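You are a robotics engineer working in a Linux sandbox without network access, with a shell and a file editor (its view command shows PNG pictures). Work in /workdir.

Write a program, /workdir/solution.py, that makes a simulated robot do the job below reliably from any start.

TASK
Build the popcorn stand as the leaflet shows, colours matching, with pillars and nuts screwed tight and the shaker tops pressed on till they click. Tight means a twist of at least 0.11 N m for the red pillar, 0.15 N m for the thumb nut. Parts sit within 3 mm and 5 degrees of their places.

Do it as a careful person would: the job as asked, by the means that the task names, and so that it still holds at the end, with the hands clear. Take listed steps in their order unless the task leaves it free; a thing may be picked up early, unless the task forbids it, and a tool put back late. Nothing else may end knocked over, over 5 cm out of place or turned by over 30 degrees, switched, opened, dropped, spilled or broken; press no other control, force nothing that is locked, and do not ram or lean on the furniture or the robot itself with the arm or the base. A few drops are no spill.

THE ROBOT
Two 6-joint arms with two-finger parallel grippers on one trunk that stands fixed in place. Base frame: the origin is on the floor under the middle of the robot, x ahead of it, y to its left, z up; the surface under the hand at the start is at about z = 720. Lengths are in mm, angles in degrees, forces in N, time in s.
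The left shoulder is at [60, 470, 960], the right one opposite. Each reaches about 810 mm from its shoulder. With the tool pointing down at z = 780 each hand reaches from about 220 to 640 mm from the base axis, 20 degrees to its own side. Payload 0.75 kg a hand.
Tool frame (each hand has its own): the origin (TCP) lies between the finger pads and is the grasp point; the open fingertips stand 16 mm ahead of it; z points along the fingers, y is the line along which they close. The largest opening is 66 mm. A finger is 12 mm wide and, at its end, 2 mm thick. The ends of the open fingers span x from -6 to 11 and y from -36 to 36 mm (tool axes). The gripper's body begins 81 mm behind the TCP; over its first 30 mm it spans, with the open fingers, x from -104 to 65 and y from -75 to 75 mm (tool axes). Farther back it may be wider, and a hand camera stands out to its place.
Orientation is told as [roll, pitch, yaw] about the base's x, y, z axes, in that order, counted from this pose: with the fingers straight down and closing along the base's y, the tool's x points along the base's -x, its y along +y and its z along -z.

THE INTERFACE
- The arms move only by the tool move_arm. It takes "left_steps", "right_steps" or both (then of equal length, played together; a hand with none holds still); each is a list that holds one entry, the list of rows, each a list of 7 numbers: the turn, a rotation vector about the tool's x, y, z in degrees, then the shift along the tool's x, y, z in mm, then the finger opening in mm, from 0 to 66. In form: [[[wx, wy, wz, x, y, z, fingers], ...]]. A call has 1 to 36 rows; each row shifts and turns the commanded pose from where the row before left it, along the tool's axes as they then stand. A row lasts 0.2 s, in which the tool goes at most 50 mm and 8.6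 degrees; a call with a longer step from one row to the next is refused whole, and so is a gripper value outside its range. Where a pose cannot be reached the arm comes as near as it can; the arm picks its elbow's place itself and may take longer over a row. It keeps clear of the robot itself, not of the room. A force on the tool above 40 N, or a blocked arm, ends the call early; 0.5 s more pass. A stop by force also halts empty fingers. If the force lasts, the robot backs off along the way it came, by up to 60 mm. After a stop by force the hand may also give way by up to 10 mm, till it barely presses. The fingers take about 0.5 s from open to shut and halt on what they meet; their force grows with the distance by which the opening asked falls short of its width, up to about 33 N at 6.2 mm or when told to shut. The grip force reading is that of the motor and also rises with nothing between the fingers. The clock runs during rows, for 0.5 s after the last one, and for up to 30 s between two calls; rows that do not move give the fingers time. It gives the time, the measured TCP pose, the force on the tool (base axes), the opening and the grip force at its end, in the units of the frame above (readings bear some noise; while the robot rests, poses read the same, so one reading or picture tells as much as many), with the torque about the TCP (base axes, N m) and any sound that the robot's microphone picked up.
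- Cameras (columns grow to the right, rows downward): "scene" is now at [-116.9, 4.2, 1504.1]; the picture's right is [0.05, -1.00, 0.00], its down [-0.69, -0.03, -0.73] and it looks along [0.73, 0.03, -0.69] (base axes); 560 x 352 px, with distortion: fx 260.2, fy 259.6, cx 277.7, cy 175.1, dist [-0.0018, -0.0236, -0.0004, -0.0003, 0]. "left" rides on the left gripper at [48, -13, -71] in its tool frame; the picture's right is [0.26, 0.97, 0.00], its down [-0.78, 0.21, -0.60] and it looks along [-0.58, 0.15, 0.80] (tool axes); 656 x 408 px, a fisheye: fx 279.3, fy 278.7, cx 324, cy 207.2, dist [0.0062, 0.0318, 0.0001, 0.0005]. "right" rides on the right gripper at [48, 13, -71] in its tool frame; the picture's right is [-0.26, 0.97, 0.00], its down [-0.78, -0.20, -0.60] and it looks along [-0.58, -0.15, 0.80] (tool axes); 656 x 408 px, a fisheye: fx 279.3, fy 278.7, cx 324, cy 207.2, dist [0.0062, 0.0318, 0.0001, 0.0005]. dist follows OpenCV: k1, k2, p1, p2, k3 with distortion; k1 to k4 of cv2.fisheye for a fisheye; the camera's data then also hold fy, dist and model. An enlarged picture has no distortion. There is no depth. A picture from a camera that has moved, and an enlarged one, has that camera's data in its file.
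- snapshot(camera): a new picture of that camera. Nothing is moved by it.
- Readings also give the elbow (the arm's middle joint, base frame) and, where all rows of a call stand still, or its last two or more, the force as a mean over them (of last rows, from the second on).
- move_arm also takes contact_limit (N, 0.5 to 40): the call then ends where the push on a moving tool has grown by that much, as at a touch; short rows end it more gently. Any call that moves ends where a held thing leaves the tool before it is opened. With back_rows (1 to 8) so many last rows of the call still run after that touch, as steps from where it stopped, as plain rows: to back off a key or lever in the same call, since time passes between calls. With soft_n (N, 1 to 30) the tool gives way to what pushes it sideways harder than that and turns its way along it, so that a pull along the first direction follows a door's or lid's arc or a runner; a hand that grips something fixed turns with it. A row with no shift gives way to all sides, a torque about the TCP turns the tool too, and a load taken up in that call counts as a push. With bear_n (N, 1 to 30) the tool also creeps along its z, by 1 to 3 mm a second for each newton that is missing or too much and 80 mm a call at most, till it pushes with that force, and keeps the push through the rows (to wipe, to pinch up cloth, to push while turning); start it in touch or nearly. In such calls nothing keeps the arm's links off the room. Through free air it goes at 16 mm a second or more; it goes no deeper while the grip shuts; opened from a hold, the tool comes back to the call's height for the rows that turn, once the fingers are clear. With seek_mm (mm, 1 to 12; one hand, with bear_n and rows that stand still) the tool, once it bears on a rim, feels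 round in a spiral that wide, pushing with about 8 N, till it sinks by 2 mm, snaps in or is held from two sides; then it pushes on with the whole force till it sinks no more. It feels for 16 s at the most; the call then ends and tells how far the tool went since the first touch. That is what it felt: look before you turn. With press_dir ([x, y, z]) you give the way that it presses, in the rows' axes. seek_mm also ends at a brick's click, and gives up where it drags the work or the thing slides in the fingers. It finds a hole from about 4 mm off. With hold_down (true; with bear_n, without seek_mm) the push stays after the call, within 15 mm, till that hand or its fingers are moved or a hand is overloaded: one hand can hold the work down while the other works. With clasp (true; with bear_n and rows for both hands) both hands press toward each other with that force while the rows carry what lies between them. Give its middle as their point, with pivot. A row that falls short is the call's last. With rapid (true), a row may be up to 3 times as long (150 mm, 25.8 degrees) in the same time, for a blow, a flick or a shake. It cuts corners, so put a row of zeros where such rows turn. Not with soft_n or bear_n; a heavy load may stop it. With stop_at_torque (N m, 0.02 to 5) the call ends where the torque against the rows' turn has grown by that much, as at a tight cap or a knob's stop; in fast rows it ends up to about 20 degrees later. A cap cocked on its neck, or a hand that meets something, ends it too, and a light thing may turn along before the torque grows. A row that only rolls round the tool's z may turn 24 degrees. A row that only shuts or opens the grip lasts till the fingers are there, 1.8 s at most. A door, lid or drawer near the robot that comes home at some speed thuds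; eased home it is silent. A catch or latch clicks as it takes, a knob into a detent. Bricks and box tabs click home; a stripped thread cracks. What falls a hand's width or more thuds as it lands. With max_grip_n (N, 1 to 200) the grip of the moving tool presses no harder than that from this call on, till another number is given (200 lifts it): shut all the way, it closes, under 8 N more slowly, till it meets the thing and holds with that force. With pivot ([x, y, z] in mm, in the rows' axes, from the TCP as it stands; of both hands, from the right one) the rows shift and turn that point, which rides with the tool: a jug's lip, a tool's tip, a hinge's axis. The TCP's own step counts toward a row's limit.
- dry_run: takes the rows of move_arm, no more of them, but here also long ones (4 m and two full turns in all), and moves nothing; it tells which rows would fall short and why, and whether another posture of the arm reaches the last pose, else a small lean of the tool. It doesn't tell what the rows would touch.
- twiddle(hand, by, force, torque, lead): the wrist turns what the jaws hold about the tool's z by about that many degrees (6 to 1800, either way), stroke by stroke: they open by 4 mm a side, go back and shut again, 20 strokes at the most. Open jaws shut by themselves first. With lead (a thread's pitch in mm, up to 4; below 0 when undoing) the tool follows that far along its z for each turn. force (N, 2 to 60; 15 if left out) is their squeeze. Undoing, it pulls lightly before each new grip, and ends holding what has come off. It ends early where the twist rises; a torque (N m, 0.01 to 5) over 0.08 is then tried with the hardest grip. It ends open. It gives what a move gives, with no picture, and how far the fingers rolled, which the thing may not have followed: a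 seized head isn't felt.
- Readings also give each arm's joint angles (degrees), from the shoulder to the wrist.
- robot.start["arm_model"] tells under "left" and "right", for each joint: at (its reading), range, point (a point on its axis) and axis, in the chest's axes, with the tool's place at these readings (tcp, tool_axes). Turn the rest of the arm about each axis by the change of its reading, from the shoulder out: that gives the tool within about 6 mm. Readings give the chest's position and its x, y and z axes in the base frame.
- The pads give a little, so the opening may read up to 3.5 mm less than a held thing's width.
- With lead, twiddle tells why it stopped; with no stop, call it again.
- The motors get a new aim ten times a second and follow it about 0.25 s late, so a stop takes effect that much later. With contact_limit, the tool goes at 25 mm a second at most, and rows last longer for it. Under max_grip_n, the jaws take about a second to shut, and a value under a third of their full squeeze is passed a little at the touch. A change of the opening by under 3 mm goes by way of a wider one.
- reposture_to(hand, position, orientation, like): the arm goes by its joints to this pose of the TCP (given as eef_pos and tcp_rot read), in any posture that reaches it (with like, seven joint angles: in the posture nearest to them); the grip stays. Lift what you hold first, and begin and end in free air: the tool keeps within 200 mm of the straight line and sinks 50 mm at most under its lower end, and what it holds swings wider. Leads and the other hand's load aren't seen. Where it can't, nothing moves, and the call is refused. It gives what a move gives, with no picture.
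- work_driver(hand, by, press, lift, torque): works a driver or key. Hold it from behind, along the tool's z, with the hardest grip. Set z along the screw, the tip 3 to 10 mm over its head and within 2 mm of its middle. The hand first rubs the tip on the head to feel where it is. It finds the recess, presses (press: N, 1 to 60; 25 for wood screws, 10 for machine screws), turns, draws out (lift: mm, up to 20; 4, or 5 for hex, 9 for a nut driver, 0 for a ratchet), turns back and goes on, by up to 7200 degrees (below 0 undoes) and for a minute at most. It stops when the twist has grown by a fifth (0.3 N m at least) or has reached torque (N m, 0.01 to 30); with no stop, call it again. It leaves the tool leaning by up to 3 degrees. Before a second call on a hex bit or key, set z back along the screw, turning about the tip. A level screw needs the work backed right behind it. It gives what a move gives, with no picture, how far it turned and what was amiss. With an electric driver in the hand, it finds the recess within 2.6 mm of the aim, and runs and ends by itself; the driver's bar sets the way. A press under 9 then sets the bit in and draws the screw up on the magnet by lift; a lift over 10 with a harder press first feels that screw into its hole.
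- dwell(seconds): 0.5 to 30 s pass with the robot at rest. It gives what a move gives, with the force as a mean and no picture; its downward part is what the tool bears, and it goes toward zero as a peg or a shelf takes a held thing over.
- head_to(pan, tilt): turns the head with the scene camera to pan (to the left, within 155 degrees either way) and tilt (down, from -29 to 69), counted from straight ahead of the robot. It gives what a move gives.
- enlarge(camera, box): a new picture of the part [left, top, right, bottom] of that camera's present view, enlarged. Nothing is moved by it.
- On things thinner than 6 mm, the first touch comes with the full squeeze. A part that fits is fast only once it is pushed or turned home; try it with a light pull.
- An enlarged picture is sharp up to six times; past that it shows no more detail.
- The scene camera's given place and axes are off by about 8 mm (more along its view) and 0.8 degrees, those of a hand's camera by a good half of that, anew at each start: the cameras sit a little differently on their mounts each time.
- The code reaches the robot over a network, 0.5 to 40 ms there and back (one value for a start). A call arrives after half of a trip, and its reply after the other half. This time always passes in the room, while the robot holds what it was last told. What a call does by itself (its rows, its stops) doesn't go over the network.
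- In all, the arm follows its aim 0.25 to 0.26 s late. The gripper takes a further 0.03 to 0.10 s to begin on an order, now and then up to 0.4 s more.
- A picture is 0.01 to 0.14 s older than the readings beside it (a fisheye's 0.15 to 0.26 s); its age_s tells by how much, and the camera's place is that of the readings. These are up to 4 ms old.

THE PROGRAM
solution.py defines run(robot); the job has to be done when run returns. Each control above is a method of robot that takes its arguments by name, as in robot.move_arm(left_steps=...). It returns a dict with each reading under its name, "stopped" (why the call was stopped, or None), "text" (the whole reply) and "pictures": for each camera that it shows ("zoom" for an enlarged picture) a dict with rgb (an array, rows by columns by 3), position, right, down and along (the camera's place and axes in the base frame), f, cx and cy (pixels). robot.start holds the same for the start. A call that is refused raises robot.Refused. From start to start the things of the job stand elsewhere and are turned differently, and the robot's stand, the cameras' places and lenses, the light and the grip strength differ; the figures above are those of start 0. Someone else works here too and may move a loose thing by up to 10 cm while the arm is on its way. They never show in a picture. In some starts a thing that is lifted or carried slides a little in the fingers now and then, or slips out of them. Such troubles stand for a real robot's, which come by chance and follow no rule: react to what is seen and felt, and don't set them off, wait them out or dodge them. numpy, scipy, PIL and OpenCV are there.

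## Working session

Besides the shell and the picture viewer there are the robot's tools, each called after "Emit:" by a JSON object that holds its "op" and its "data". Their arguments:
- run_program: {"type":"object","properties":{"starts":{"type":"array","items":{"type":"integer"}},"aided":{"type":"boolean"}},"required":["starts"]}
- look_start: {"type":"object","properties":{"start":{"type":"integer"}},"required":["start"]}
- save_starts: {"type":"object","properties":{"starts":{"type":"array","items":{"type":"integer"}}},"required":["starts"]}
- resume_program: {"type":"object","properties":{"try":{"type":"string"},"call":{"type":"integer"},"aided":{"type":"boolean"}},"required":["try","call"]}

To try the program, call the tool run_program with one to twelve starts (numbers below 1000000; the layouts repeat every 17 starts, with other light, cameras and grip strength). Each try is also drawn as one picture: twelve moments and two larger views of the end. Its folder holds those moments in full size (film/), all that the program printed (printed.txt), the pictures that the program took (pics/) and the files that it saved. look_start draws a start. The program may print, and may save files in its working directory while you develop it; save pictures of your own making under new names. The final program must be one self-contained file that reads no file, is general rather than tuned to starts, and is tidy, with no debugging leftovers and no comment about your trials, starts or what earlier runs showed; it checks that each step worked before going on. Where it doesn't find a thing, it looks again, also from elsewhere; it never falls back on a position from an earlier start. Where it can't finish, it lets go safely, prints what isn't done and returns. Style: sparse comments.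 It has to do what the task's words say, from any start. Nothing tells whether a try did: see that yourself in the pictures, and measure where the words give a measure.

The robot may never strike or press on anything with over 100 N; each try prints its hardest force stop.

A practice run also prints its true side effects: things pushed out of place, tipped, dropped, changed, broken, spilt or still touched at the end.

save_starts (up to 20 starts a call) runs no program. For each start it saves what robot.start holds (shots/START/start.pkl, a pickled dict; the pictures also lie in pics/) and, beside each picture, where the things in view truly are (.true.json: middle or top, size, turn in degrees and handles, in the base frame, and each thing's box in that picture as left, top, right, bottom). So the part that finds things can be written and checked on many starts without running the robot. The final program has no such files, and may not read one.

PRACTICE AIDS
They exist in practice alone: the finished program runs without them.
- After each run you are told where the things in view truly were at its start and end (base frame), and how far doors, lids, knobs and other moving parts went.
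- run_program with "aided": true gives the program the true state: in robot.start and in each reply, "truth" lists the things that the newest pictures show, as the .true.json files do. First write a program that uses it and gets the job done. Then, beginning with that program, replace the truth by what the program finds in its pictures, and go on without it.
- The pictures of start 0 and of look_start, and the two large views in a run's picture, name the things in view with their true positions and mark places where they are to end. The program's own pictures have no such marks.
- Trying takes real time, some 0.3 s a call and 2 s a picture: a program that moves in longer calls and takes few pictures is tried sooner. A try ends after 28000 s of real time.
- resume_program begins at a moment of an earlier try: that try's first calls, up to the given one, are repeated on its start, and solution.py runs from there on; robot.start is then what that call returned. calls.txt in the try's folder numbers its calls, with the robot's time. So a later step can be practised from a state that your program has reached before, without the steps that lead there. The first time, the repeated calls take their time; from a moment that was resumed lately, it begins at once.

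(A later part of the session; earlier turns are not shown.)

```bash
cd /workdir && cat src/a_arm.py
```

```text
"""Builds the popcorn stand with two arms.

Lengths are in mm and angles in degrees, in the robot's base frame.
"""
from collections import Counter, namedtuple
from contextlib import suppress
from functools import cached_property, lru_cache
from itertools import combinations, cycle, product

import cv2
import numpy as np
from scipy.spatial.transform import Rotation

X, Y, Z = np.eye(3)
DOWN = np.diag([-1.0, 1.0, -1.0])


class Setback(Exception):
    """A step did not work this time."""


# ---------------------------------------------------------------- geometry

def vec(*values):
    return np.array(values, float)


def norm(v):
    return np.linalg.norm(v, axis=-1)


def unit(v):
    return v / (norm(v)[..., None] + 1e-12)


def rot(v):
    return Rotation.from_rotvec(v, degrees=True).as_matrix()


def rotvec(R):
    return Rotation.from_matrix(R).as_rotvec(degrees=True)


def about(i, j, angle):
    a = np.radians(angle)
    R = np.zeros(np.shape(a) + (3, 3))
    R[..., 3 - i - j, 3 - i - j] = 1
    R[..., i, i] = R[..., j, j] = np.cos(a)
    R[..., j, i] = np.sin(a)
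    R[..., i, j] = -R[..., j, i]
    return R


def rx(angle):
    return about(1, 2, angle)


def ry(angle):
    return about(2, 0, angle)


def rz(angle):
    return about(0, 1, angle)


def heading(v):
    return np.degrees(np.arctan2(v[..., 1], v[..., 0]))


def between(a, b):
    return np.degrees(np.arccos(np.clip((unit(a) * unit(b)).sum(-1), -1, 1)))


def wrap(angle):
    return (angle + 180) % 360 - 180


def ramp(value, low, high):
    return np.clip((value - low) / (high - low), 0, 1)


def swing(a, b):
    """The shortest rotation that takes direction a to direction b."""
    return rot(unit(np.cross(a, b) + [1e-9, 0, 0]) * between(a, b)[..., None])


# -------------------------------------------------------------------- arms

ELBOW, FOREARM, HAND = vec(59.55, 0, 300), 300.0, 199.7
UPPER_ARM, ELBOW_BEND = norm(ELBOW), between(ELBOW, Z)
LOWEST = vec(-120, -60, 21, -150, 4, -172)
HIGHEST = vec(120, 69.8, 160, 150, 123, 172)
FRICTION = vec(0.15, 0.76, 0.4, 0.13, 0.14, 0.1)
CAMERA = vec(48.05, -12.73, -70.95)
OPEN, TOUCH = 66.0, 8.0


def chain(q):
    """Elbow, wrist, tool point and tool axes as seen from the shoulder."""
    R = rz(q[..., 0]) @ ry(q[..., 1])
    elbow = R @ ELBOW
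    R = R @ ry(q[..., 2])
    wrist = elbow + R[..., 2] * FOREARM
    R = R @ rz(q[..., 3]) @ ry(q[..., 4]) @ rz(q[..., 5])
    return elbow, wrist, wrist + R[..., 2] * HAND, R


class Arm:
    """One arm, steered in true joint angles with sag and friction fed forward."""

    def __init__(self, robot, side):
        self.robot, self.side = robot, side
        self.sign = 1 if side == 'left' else -1
        self.shoulder = vec(60, 470 * self.sign, 960)
        self.raw = np.zeros(6)
        self.correct(np.zeros(18))
        self.bias = np.zeros(6)
        self.opening = OPEN
        self.heard = ''
        self.held = self.grasp = self.cast = None
        self.slipped, self.adrift = False, True
        self.read(robot.start)
        self.aim = self.raw - self.sag(self.raw)
        picture = robot.start['pictures'][side]
        self.mount = chain(self.raw)[3].T @ camera_axes(picture)

    def correct(self, errors):
        """Sets the joint offsets and the shift and turn of the camera and of the shoulder."""
        self.errors = errors
        self.origin, self.stance = self.shoulder + errors[12:15], rot(errors[15:])
        self.update()

    def forward(self, q):
        _, _, p, R = chain(q)
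        return self.origin + p @ self.stance.T, self.stance @ R

    def inverse(self, p, R, least_bend=0.0):
        R = self.stance.T @ R
        w = (p - self.origin) @ self.stance - HAND * R[..., 2]
        c = (norm(w) ** 2 - UPPER_ARM ** 2 - FOREARM ** 2) / (2 * UPPER_ARM * FOREARM)
        bend = np.maximum(np.arccos(np.clip(c, -1, 1)), np.radians(least_bend))
        lift = np.arctan2(FOREARM * np.sin(bend), UPPER_ARM + FOREARM * np.cos(bend))
        q1, q2 = heading(w), between(w, Z) - np.degrees(lift) - ELBOW_BEND
        q3 = np.degrees(bend) + ELBOW_BEND
        M = np.swapaxes(rz(q1) @ ry(q2 + q3), -1, -2) @ R
        q6 = heading(M[..., 2, :] * [-1, 1, 1])
        return np.stack([q1, q2, q3, heading(M[..., 2]), between(M[..., 2], Z), q6], -1)

    def nearest(self, p, R):
        """Joint angles that come as near to a pose as the arm can."""
        return np.clip(self.inverse(p, R, 12), LOWEST + self.errors[:6], HIGHEST + self.errors[:6])

    def reaches(self, q, margin=0.0):
        q, spare = q - self.errors[:6], margin * vec(1, 0.3, 1, 1, 1, 1)
        within = ((q > LOWEST + spare) & (q < HIGHEST - spare)).all(-1)
        return within & (self.bulge(q) < 55 - 2 * margin)

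    def bulge(self, q):
        """How far an upper arm that leans back stands out to the side."""
        turn, lean = np.sin(np.radians([q[..., 0], q[..., 1]]))
        return self.sign * ELBOW[2] * turn * np.minimum(lean, 0)

    def jacobian(self, q, tip=np.zeros(3)):
        p, R = self.forward(q + np.vstack([np.zeros(6), np.eye(6) * 0.01]))
        p = p + R @ tip
        return np.hstack([p[1:] - p[0], rotvec(R[1:] @ R[0].T)]).T / 0.01

    @staticmethod
    def sag(q):
        a, b, c = np.sin(np.radians([q[1] + ELBOW_BEND, q[1] + q[2], q[1] + q[2] + q[4]]))
        return vec(0, 0.82 * a + 0.6 * b + 0.21 * c, 0.4 * b + 0.09 * c, 0, 0.1 * b + 0.3 * c, 0)

    def camera(self, raw, errors):
        _, _, p, R = chain(raw + errors[:6])
        eye = p + R @ (CAMERA * [1, self.sign, 1] + errors[6:9])
        stance = rot(errors[15:])
        return (self.shoulder + errors[12:15] + stance @ eye,
                stance @ R @ rot(errors[9:12]) @ self.mount)

    def read(self, reply):
        """Takes in a reply; the rounded joint readings are refined by the pose."""
        def get(name):
            return np.array(reply[f'{self.side}_{name}'], float)
        q = get('joint angles')[[0, 1, 3, 4, 5, 6]]
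        q[[0, 3, 5]] *= -self.sign
        _, _, p, R = chain(q)
        told = Rotation.from_euler('xyz', get('tcp_rot'), degrees=True).as_matrix() @ DOWN
        weight = vec(0.4, 0.4, 0.4, 1, 1, 1)
        J = self.jacobian(q) * weight[:, None]
        miss = np.r_[get('eef_pos') - self.shoulder - p, rotvec(told @ R.T)] * weight
        self.raw = q + np.linalg.solve(J.T @ J + np.eye(6), J.T @ miss)
        self.force, self.torque = get('wrist_force'), get('wrist_torque')
        self.width = float(get('gripper_width'))
        self.stopped, self.clock = reply.get('stopped'), reply['t']
        self.heard += str(reply.get('heard') or '')
        self.reply = reply  #dbg
        self.update()

    def update(self):
        self.q = self.raw + self.errors[:6]
        self.p, self.R = self.forward(self.q)

    def anchor(self):
        """Sets the commanded pose anew, so that it is known exactly."""
        aim = self.raw - self.sag(self.raw)
        _, _, p, R = chain(aim)
        like = np.insert(self.raw * [-self.sign, 1, 1, -self.sign, 1, -self.sign], 2, 0)
        turn = Rotation.from_matrix(R @ DOWN).as_euler('xyz', degrees=True)
        with suppress(self.robot.Refused):
            self.read(self.robot.reposture_to(hand=self.side, position=(p + self.shoulder).tolist(),
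                                              orientation=turn.tolist(), like=like.tolist()))
            self.aim, self.bias, self.adrift = aim, np.zeros(6), False

    def send(self, aims, **options):
        """Plays commanded joint angles as rows; False if the robot stopped."""
        rows = []
        for aim in aims:
            (p0, R0), (p1, R1) = self.forward(self.aim), self.forward(aim)
            turn = rotvec(R0.T @ R1)
            rolling = norm(turn[:2]) < 1e-4 and (abs((p1 - p0) @ R0) < [1e-3, 1e-3, 0.25]).all()
            limit = 23.5 if rolling else 8.5
            n = int(max(norm(turn) / limit, norm(p1 - p0) / 49)) + 1
            for i in range(n):
                shift = (R0 @ rot(turn * i / n)).T @ (p1 - p0) / n
                rows.append(np.r_[turn / n, shift, self.opening].round(4).tolist())
            self.aim = np.array(aim)
        for i in range(0, len(rows), 36):
            reply = self.robot.move_arm(**{self.side + '_steps': [rows[i:i + 36]]}, **options)
            self.read(reply)
            self.stopped = self.stopped or next((k for k in reply if 'out of reach' in k), None)
            log_move(self, len(rows))
            if self.stopped:
                self.slipped = 'left the tool' in self.stopped
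                self.aim, self.adrift = self.raw.copy(), True
                return False
        return True

    def lag(self):
        """How far each joint's command runs ahead of the joint."""
        return self.aim + self.sag(self.raw) - self.bias - self.raw

    def follow(self, path, free=True, **options):
        """Moves through true joint angles; free moves also train the bias."""
        lead, last, aims = np.clip(self.lag(), -FRICTION, FRICTION), self.q, []
        start = self.q
        for q in path:
            lead = np.clip(lead + (q - last) * 16, -FRICTION, FRICTION)
            aims.append(q - self.errors[:6] - self.sag(q) + self.bias + lead)
            last = q
        done = self.send(aims, **options)
        if done and free:
            driven = (abs(lead) >= FRICTION) & (abs(last - start) > 0.03)
            self.bias = np.clip(self.bias + 0.35 * driven * (last - self.q), -0.8, 0.8)
        return done

    def line(self, p, R, step):
        """Joint angles along a straight line of the tool."""
        turn = rotvec(R @ self.R.T)
        n = int(max(norm(p - self.p) / step, norm(turn) / 7)) + 1
        t = np.arange(1, n + 1)[:, None] / n
        return self.inverse(self.p + (p - self.p) * t, rot(turn * t) @ self.R)

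    def rise(self, q, height):
        """Joint angles that lead straight up to a height, as nearly as the arm can."""
        p, R = self.forward(q)
        if height < p[2] + 2:
            return q[None]
        places = np.linspace(p, vec(*p[:2], height), int((height - p[2]) / 30) + 2)
        return np.vstack([q, self.nearest(places[1:], R)])

    def arc(self, a, b, bow=0.0):
        """Joint angles along a line of the joints, bowed sideways by the first joint."""
        def at(t):
            return a + np.outer(t, b - a) + np.outer(4 * t * (1 - t), [bow, 0, 0, 0, 0, 0])
        q = at(np.linspace(0, 1, 13))
        p, R = self.forward(q)
        turns = norm(rotvec(R[1:] @ np.swapaxes(R[:-1], 1, 2)))
        n = int(12 * max(norm(np.diff(p, axis=0)).max() / 42, turns.max() / 7.6,
                         abs(np.diff(q[:, :3], axis=0)).max() / 7)) + 1
        return at(np.arange(1, n + 1) / n)

    def slide(self, p, R, step=10.0):
        path = self.line(p, R, step)
        if not self.reaches(path, -2.5).all():
            raise Setback('a place is out of reach')
        if not self.follow(path):
            raise Setback(self.stopped)

    def settle(self, p, R, within=0.6, tip=np.zeros(3), height=1.5, turn=1.0, tries=7):
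        """Corrects until the tool's point `tip` is where it should be, or clear of a touch."""
        weight = 1 / vec(within, within, height, 1, 1, turn)
        for _ in range(tries):
            if self.force[2] > TOUCH:
                p = vec(*p[:2], max(p[2], self.p[2] + 1.8))
            miss = np.r_[p + R @ tip - self.p - self.R @ tip, rotvec(R @ self.R.T)] * weight
            if max(norm(miss[:2]), abs(miss[2]), norm(miss[3:5]), abs(miss[5])) < 1:
                return
            J = self.jacobian(self.q, tip) * weight[:, None]
            options = []
            for used in range(8):
                joints = [j for j in range(6) if j > 2 or used >> j & 1]
                change = np.zeros(6)
                A = J[:, joints]
                change[joints] = np.linalg.solve(A.T @ A + 0.05 * np.eye(len(joints)), A.T @ miss)
                options.append((norm(J @ change - miss) ** 2 + 0.2 * len(joints), change))
            change = min(options, key=lambda option: option[0])[1]
            if not self.follow([self.q + 0.9 * change * (abs(change) > 0.04)]):
                return

    def lower(self, p, R, step=2.5, push=6.0):
        """Sinks to p in short steps until something bears; gives the height left."""
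        z = self.p[2]
        while self.p[2] > p[2] + 1 and z > self.p[2] - push:
            z = min(z, self.p[2]) - min(step, max(self.p[2] - p[2], 1.5))
            q = self.inverse(vec(*p[:2], z), R)
            q[3:] = self.inverse(vec(*p[:2], max(z, self.p[2] - step)), R)[3:]
            if not self.follow([q], free=False):
                break
        return self.p[2] - p[2]

    def clicked(self):
        return 'snap' in self.heard or 'click' in self.heard

    def press(self, push):
        """Bears down ever harder, without drifting aside, until something clicks."""
        p, R, aside = self.p, self.R, np.zeros(3)
        for depth in np.arange(4, push + 1, 2):
            aside = np.clip(aside + 0.8 * (p - self.p) * [1, 1, 0], -8, 8)
            q = self.inverse(vec(*p[:2], self.p[2] - depth) + aside, R)
            q[3:] = self.inverse(vec(*p[:2], self.p[2]), R)[3:]
            if self.clicked() or not self.follow([q], free=False):
                break

    def roll(self, angle, sink=0.0, step=23.0, **options):
        """Turns about the tool's axis."""
        n = int(abs(angle) / step) + 1
        p, R = self.forward(self.aim)
        t = np.arange(1, n + 1) / n
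        aims = self.inverse(p + np.outer(t * sink, R[:, 2]), R @ rz(t * angle))
        return self.send(aims, **options)

    def twist(self):
        """The torque against a tightening turn of the tool."""
        return -self.torque @ self.R[:, 2]

    def let_go(self, opening):
        """Stops pressing on whatever the tool touches, without turning back, and opens."""
        self.send([np.r_[(self.raw - self.sag(self.raw) + self.bias)[:5], self.aim[5]]])
        self.fingers(opening)
        if self.adrift:
            self.anchor()

    def fingers(self, opening, **options):
        self.opening = float(np.clip(opening, 0, OPEN))
        self.send([self.aim] * 2, **options)


def camera_axes(picture):
    u, _, v = np.linalg.svd(np.c_[picture['right'], picture['down'], picture['along']])
    return u @ v
```

```bash
cd /workdir && cat mont.py; ls runs/056_start1123/pics | grep png | tail -66 | head -22 | tr '\n' ' '; python - <<'E'
import cv2,glob,numpy as np
def m(run,names,out,cols=3):
    ims=[]
    for n in names:
        f=glob.glob(f'/workdir/runs/{run}/pics/{n}_*.png')[0]; im=cv2.imread(f); im=cv2.resize(im,(656,408)); im=np.uint8(255*(im/255.)**0.75)
        cv2.putText(im,f.split('/')[-1],(5,18),0,0.6,(0,255,255),2); ims.append(im)
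    while len(ims)%cols: ims.append(ims[0]*0)
    cv2.imwrite(out,np.vstack([np.hstack(ims[i:i+cols]) for i in range(0,len(ims),cols)]))
fs=sorted(f.split('/')[-1][:3] for f in glob.glob('/workdir/runs/056_start1123/pics/*.png'))
i=fs.index('518'); m('056_start1123',fs[i-8:i+1],'/workdir/v/f1123.png')
m('056_start1128',['652','655','659','663','670','681','692','696','704'],'/workdir/v/f1128.png')
E
```

```text
import sys, cv2, numpy as np
# usage: mont.py out cols scale files...
out=sys.argv[1]; cols=int(sys.argv[2]); sc=float(sys.argv[3]); fs=sys.argv[4:]
ims=[cv2.imread(f) for f in fs]
ims=[cv2.resize(i,None,fx=sc,fy=sc,interpolation=cv2.INTER_CUBIC if sc>1 else cv2.INTER_AREA) for i in ims]
h=max(i.shape[0] for i in ims); w=max(i.shape[1] for i in ims)
rows=(len(ims)+cols-1)//cols
M=np.zeros((rows*h,cols*w,3),np.uint8)
for k,i in enumerate(ims):
    y,x=(k//cols)*h,(k%cols)*w
    M[y:y+i.shape[0],x:x+i.shape[1]]=i
    cv2.putText(M,fs[k].split('/')[-1][:-4],(x+3,y+12),0,0.4,(0,255,255),1)
cv2.imwrite(out,M)
385_left.png 388_left.png 400_right.png 403_right.png 406_right.png 412_right.png 416_right.png 419_right.png 430_right.png 434_right.png 446_right.png 449_right.png 452_right.png 455_right.png 458_right.png 464_left.png 469_left.png 475_right.png 479_left.png 484_left.png 497_left.png 500_left.png 
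```

View /workdir/v/f1123.png

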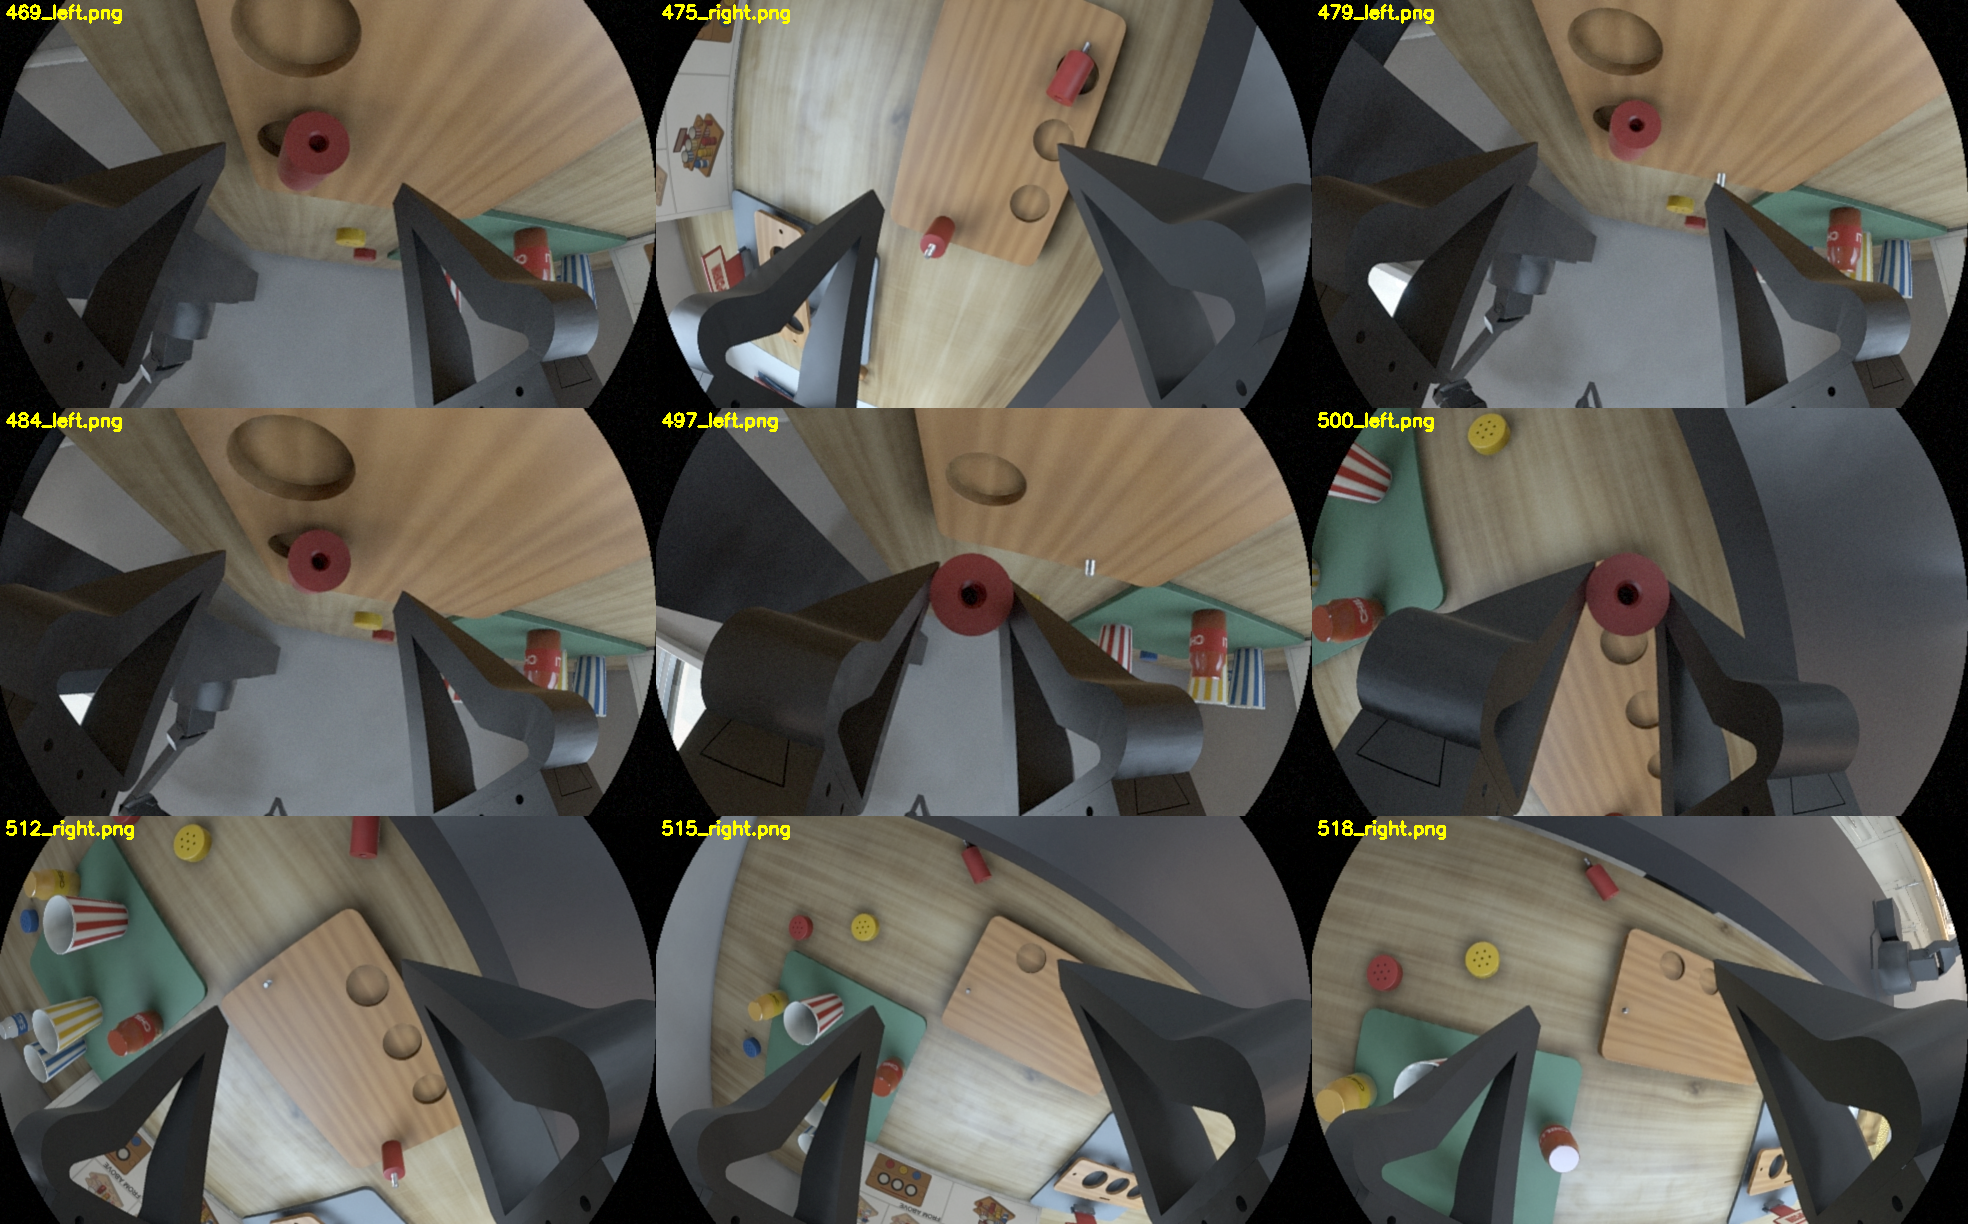

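View /workdir/v/f1128.png

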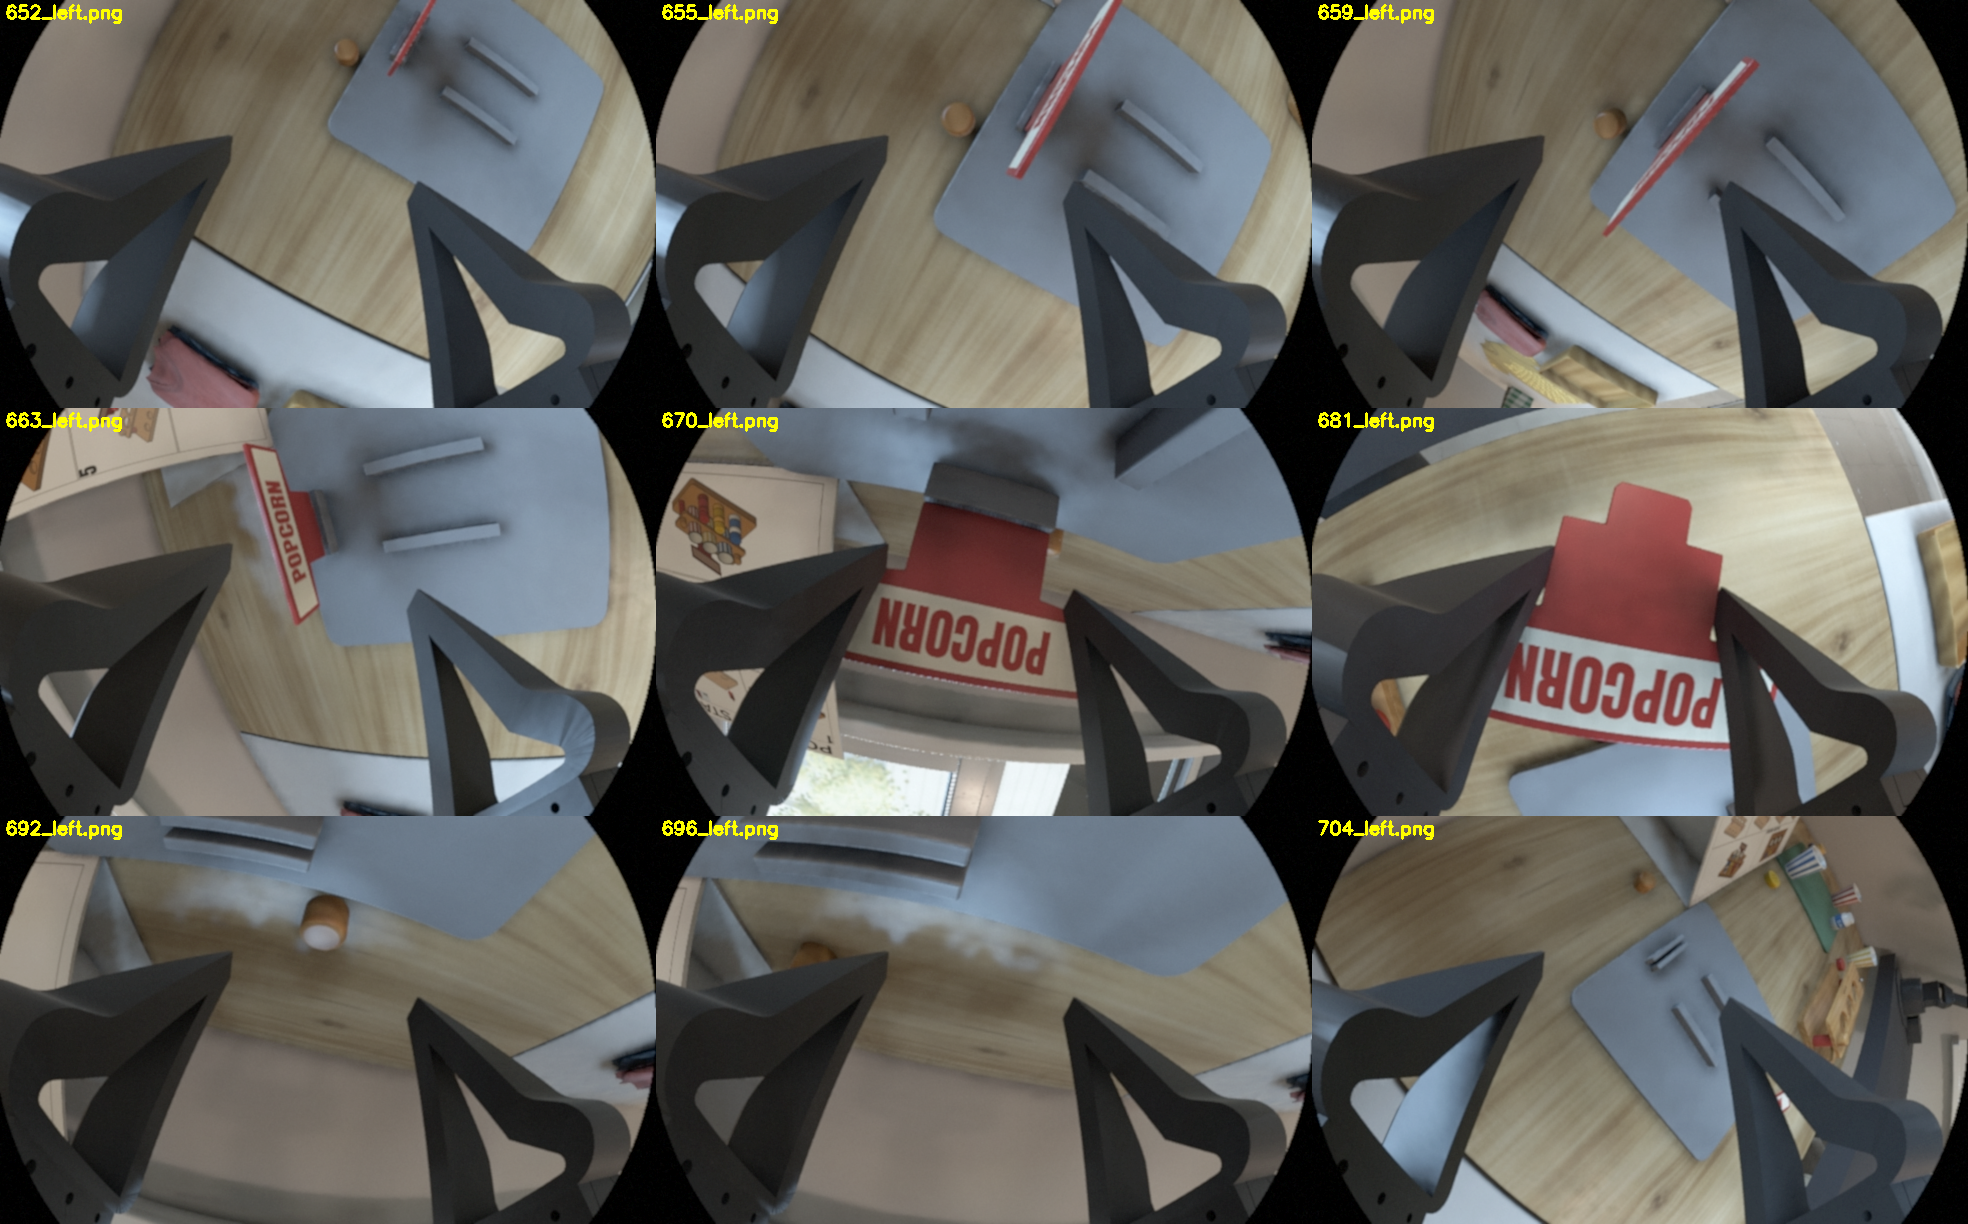

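```bash
cd /workdir && python build.py dev most=3 && cat lg.sh why.py | head -70
```

```text
2309 lines
# lg.sh RUN [from to] : non-move lines ; lm.sh for moves
f=$(ls -d runs/$1* | head -1)/log.txt
awk -v a=${2:-0} -v b=${3:-999999} -v m=${M:-0} '$1=="."{n=$2; if(!m) next} n>=a&&n<=b' $f | tr -s ' ' | sed 's/\[ /[/g; s/ \]/]/g; s/np.float64//g; s/array//g; s/\.\([] ]\)/\1/g' | cut -c1-${W:-170}
def why(B,name):
    th=B.things[name]; print(name,th.middle.round(),'axis',th.R[:,2].round(2),'near',[(o.name,int(o.distance(th.middle))) for o in B.others(name) if o.distance(th.middle)<110])
    for A in B.arms:
        rows=[]
        for g in grasps(th,False):
            M=th.R@rz(np.arange(0,360,10)); P=th.middle-M@th.shape.middle; p,R=tool_pose(g.held,P,M); q=A.inverse(p,R)
            ok=(R[:,2,2]<-.3)&(abs(R[:,2,1])<.72)
            a,b=A.inverse(p+15*Z,R),A.inverse(p-45*R[...,2],R); sw=np.maximum(abs(a-q),abs(b-q))[:,[3,5]].max(1)
            for i in np.flatnonzero(ok&(q[:,2]>20)): rows.append((q[i,1],round(g.cost,1),R[i,:,2].round(2),round(R[i,2,1],2),q[i].round(1),b[i,3:].round(),round(sw[i]),i,g,p[i:i+1],R[i:i+1]))
        rows.sort(key=lambda r:r[0])
        for r in rows[:16:2]: print(A.side,*r[1:7],[(o.name,int(x)) for o in B.others(name) if (x:=gaps(A,r[9],r[10],r[8].opening,[o])[0])<10])
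```

Emit:
{"op": "run_program", "data": {"starts": [1123,1128], "aided": true}}

```text
start 1123: the program ran to its end; ended at 1665 s after 1342 calls; force stops 0; side effects: none; picture: runs/057_start1123/film.png
truly, at the start (base frame, mm): popcorn stand base middle [439.0, -8.0, 736.0], turned -145.0 degrees; tub rack middle [558.0, 295.0, 749.0], turned -90.0 degrees; popcorn sign middle [658.0, 295.0, 775.0], turned -90.0 degrees; blue striped popcorn tub middle [673.0, -264.0, 772.0], turned 14.0 degrees; salt shaker middle [796.0, -381.0, 753.0], turned -94.0 degrees; yellow striped popcorn tub middle [592.0, -271.0, 772.0], turned 1.0 degrees; cheese shaker middle [500.0, -421.0, 762.0], turned -88.0 degrees; red striped popcorn tub middle [462.0, -323.0, 772.0], turned 178.0 degrees; chilli shaker middle [504.0, -195.0, 762.0], turned -59.0 degrees; red pillar middle [360.0, 204.0, 732.0], turned 104.0 degrees; thumb nut middle [461.0, 394.0, 739.0], turned 133.0 degrees; red pillar middle [357.0, 408.0, 751.0], turned -155.0 degrees; thumb nut middle [424.0, 455.0, 730.0], turned 57.0 degrees; blue shaker top middle [630.0, -475.0, 728.0], turned 58.0 degrees; yellow shaker top middle [330.0, -317.0, 728.0], turned 119.0 degrees; red shaker top middle [398.0, -227.0, 734.0], turned -81.0 degrees
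truly, at the end (base frame, mm): popcorn stand base middle [304.0, -32.0, 736.0], turned -91.0 degrees; tub rack middle [333.0, -33.0, 788.0], turned -91.0 degrees; popcorn sign middle [368.0, -34.0, 820.0], turned -91.0 degrees; blue striped popcorn tub middle [327.0, 32.0, 783.0], turned 62.0 degrees; salt shaker middle [252.0, 36.0, 765.0], turned 13.0 degrees; yellow striped popcorn tub middle [327.0, -33.0, 783.0], turned 36.0 degrees; cheese shaker middle [251.0, -31.0, 765.0], turned 153.0 degrees; red striped popcorn tub middle [325.0, -98.0, 783.0], turned -154.0 degrees; chilli shaker middle [250.0, -98.0, 765.0], turned -16.0 degrees; red pillar middle [324.0, -151.0, 771.0], turned 1.0 degrees; thumb nut middle [324.0, -151.0, 802.0], turned -10.0 degrees; thumb nut middle [328.0, 87.0, 802.0], turned 105.0 degrees; blue shaker top middle [252.0, 36.0, 796.0], turned 117.0 degrees; yellow shaker top middle [251.0, -31.0, 796.0], turned 147.0 degrees; red shaker top middle [250.0, -98.0, 796.0], turned -60.0 degrees
t 1665.3 ['1158 the red shaker is no longer where it was']

start 1128: the program ran to its end; ended at 1752 s after 1443 calls; force stops 0; side effects: none; picture: runs/057_start1128/film.png
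truly, at the start (base frame, mm): popcorn stand base middle [450.0, 17.0, 736.0], turned 180.0 degrees; tub rack middle [558.0, 295.0, 749.0], turned -90.0 degrees; popcorn sign middle [658.0, 295.0, 775.0], turned -90.0 degrees; blue striped popcorn tub middle [639.0, -195.0, 772.0], turned -93.0 degrees; salt shaker middle [366.0, -127.0, 753.0], turned -133.0 degrees; yellow striped popcorn tub middle [299.0, -349.0, 763.0], turned 86.0 degrees; cheese shaker middle [646.0, -355.0, 762.0], turned 138.0 degrees; red striped popcorn tub middle [480.0, -420.0, 772.0], turned 82.0 degrees; chilli shaker middle [786.0, -308.0, 753.0], turned -41.0 degrees; red pillar middle [478.0, 176.0, 760.0], turned 173.0 degrees; thumb nut middle [417.0, 460.0, 730.0], turned 39.0 degrees; red pillar middle [640.0, 133.0, 751.0], turned -56.0 degrees; blue shaker top middle [651.0, -500.0, 728.0], turned 71.0 degrees; yellow shaker top middle [650.0, -77.0, 728.0], turned -167.0 degrees; red shaker top middle [344.0, -244.0, 728.0], turned -142.0 degrees; grey parts board middle [550.0, 295.0, 733.0], turned -90.0 degrees
truly, at the end (base frame, mm): popcorn stand base middle [307.0, -34.0, 736.0], turned -99.0 degrees; tub rack middle [336.0, -38.0, 788.0], turned -99.0 degrees; popcorn sign middle [370.0, -44.0, 820.0], turned -98.0 degrees; blue striped popcorn tub middle [338.0, 29.0, 783.0], turned -41.0 degrees; salt shaker middle [265.0, 39.0, 765.0], turned -63.0 degrees; yellow striped popcorn tub middle [329.0, -36.0, 783.0], turned -83.0 degrees; cheese shaker middle [254.0, -26.0, 765.0], turned -31.0 degrees; red striped popcorn tub middle [319.0, -102.0, 783.0], turned 116.0 degrees; chilli shaker middle [244.0, -92.0, 765.0], turned -31.0 degrees; red pillar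 middle [346.0, 80.0, 771.0], turned -106.0 degrees; thumb nut middle [346.0, 80.0, 802.0], turned 70.0 degrees; red pillar middle [311.0, -155.0, 771.0], turned 35.0 degrees; thumb nut middle [311.0, -155.0, 802.0], turned -102.0 degrees; blue shaker top middle [265.0, 39.0, 796.0], turned -158.0 degrees; yellow shaker top middle [254.0, -26.0, 796.0], turned 124.0 degrees; red shaker top middle [244.0, -92.0, 796.0], turned -120.0 degrees
t 1751.7 ['888 the blue tub is no longer where it was']
```

```bash
cd /workdir && cp final_056.py solution.py && cat > mm.py <<'E'
import cv2,glob,numpy as np,sys
def m(run,names,out,cols=4,w=492,h=306):
    ims=[]
    for n in names:
        f=glob.glob(f'/workdir/runs/{run}/pics/{n}_*.png')[0]; im=cv2.imread(f); im=cv2.resize(im,(w,h),interpolation=cv2.INTER_AREA); im=np.uint8(255*(im/255.)**0.75)
        cv2.putText(im,f.split('/')[-1],(5,18),0,0.6,(0,255,255),2); ims.append(im)
    while len(ims)%cols: ims.append(ims[0]*0)
    cv2.imwrite(out,np.vstack([np.hstack(ims[i:i+cols]) for i in range(0,len(ims),cols)]))
if __name__=='__main__':
    run,a,b=sys.argv[1:4]
    fs=sorted(f.split('/')[-1].split('_')[0] for f in glob.glob(f'/workdir/runs/{run}/pics/*t.png'))
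    m(run,[f for f in fs if int(a)<=int(f)<=int(b)],'/workdir/v/mm.png')
E
python mm.py 056_start1123 355 464; bash lg.sh 057_start1123 290 420 | grep -v -E "fit .* (sight|regrip)" | head -40
```

```text
 spot 293 right pillar 0.00 [705.5 80.9 752] tilt 0 ERR [345.5 -123.1 20] tilt 90
 spot 296 right pillar 0.00 [0 0 31.2] tilt 0 ERR [-360 -204 -700.8] tilt 90
 spot 299 right pillar 0.09 [694 363.7 732.4] tilt 87 ERR [334 159.7 0.4] tilt 90
 spot 302 right pillar 0.25 [380.3 206 735] tilt 90 ERR [20.3 2 3] tilt 90
 spot 305 right pillar 0.00 [0 0 31.2] tilt 0 ERR [-360 -204 -700.8] tilt 90
 spot 309 right pillar 0.47 [358.9 203.1 731.1] tilt 90 ERR [-1.1 -0.9 -0.9] tilt 90
 fit 315 spot right pillar 0.49 d [0.6 0.8 -1.5] r [0.1 -0.2 -0.5] ERR [-0.4 -0.1 -1] tilt 90
 spot 315 right pillar 0.49 [359.6 203.9 731] tilt 90 ERR [-0.4 -0.1 -1] tilt 90
 shift right pillar ('left', (2.6), ([260., -146., 771]), 0)
 fit 318 grip right pillar 0.71 d [3.8 0.8 -1.5] r [0.1 -0.3 0.9] ERR [3.4 0.7 -0.9] tilt 90
 fit 321 grip right pillar 0.75 d [-0.7 0.1 0.4] r [0.1 -0.3 -0.6] ERR [2.7 0.9 -0.5] tilt 90
 fit 327 check_hold right pillar 0.77 d [-0.5 0.2 1.2] r [0.2 -0.7 -0] ERR [2.1 1.1 -0.2] tilt 90
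 fit 327 check_hold right pillar 0.78 d [-0.6 0.2 1.2] r [0.2 -0.8 -0] ERR [2 1 -0.1] tilt 90
 fit 330 check_hold right pillar 0.85 d [-0.3 -0.2 0.1] r [-0.6 0.3 -0] ERR [-2 -1 -2.9] tilt 2
 fit 330 spot yellow top 0.72 d [-8.3 -6.6 -0.3] r [0.2 0.1 0] ERR [-1.2 1.2 0] tilt 0
 spot 330 yellow top 0.75 [328.7 -316.4 727.3] tilt 0 ERR [-1.3 0.6 -0.7] tilt 0
 fit 342 spot right pillar 0.84 d [0.7 -0.8 -0.7] r [0.2 -0.1 -0] ERR [-1.6 -1.3 -3.3] tilt 0
 spot 342 right pillar 0.84 [260.4 -146.3 767.7] tilt 0 ERR [-1.6 -1.3 -3.3] tilt 0
 fit 345 grip right pillar 0.93 d [1.2 0.7 -1.8] r [-0.4 -0.1 -0] ERR [-0.5 -0.7 -1.4] tilt 0
 fit 345 spot yellow top 0.70 d [0.6 -1.3 -0.5] r [-0 0.2 -0] ERR [-0.7 -0.6 -0.5] tilt 0
 spot 345 yellow top 0.71 [329.5 -317.9 727.3] tilt 0 ERR [-0.5 -0.9 -0.7] tilt 0
 fit 348 grip right pillar 0.90 d [0.1 -0 0.2] r [-0.1 -0.4 -0] ERR [-0.3 -0.7 -1.2] tilt 0
 fit 356 check_hold right pillar 0.94 d [0.3 -0.4 1.1] r [0 0.3 -0] ERR [-0.3 0.1 -1.3] tilt 0
 fit 359 check_hold right pillar 0.87 d [-0.1 0.1 -0.1] r [-0.1 -0.3 -0] ERR [-2.6 -0.5 -1] tilt 1
 fit 362 check_hold right pillar 0.85 d [-0 0.1 -0.1] r [-0.1 -0.4 0] ERR [-1.8 -0.5 -0.5] tilt 1
 insert right pillar 0 [336.09 -153.57 774.52]
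```

View /workdir/v/mm.png

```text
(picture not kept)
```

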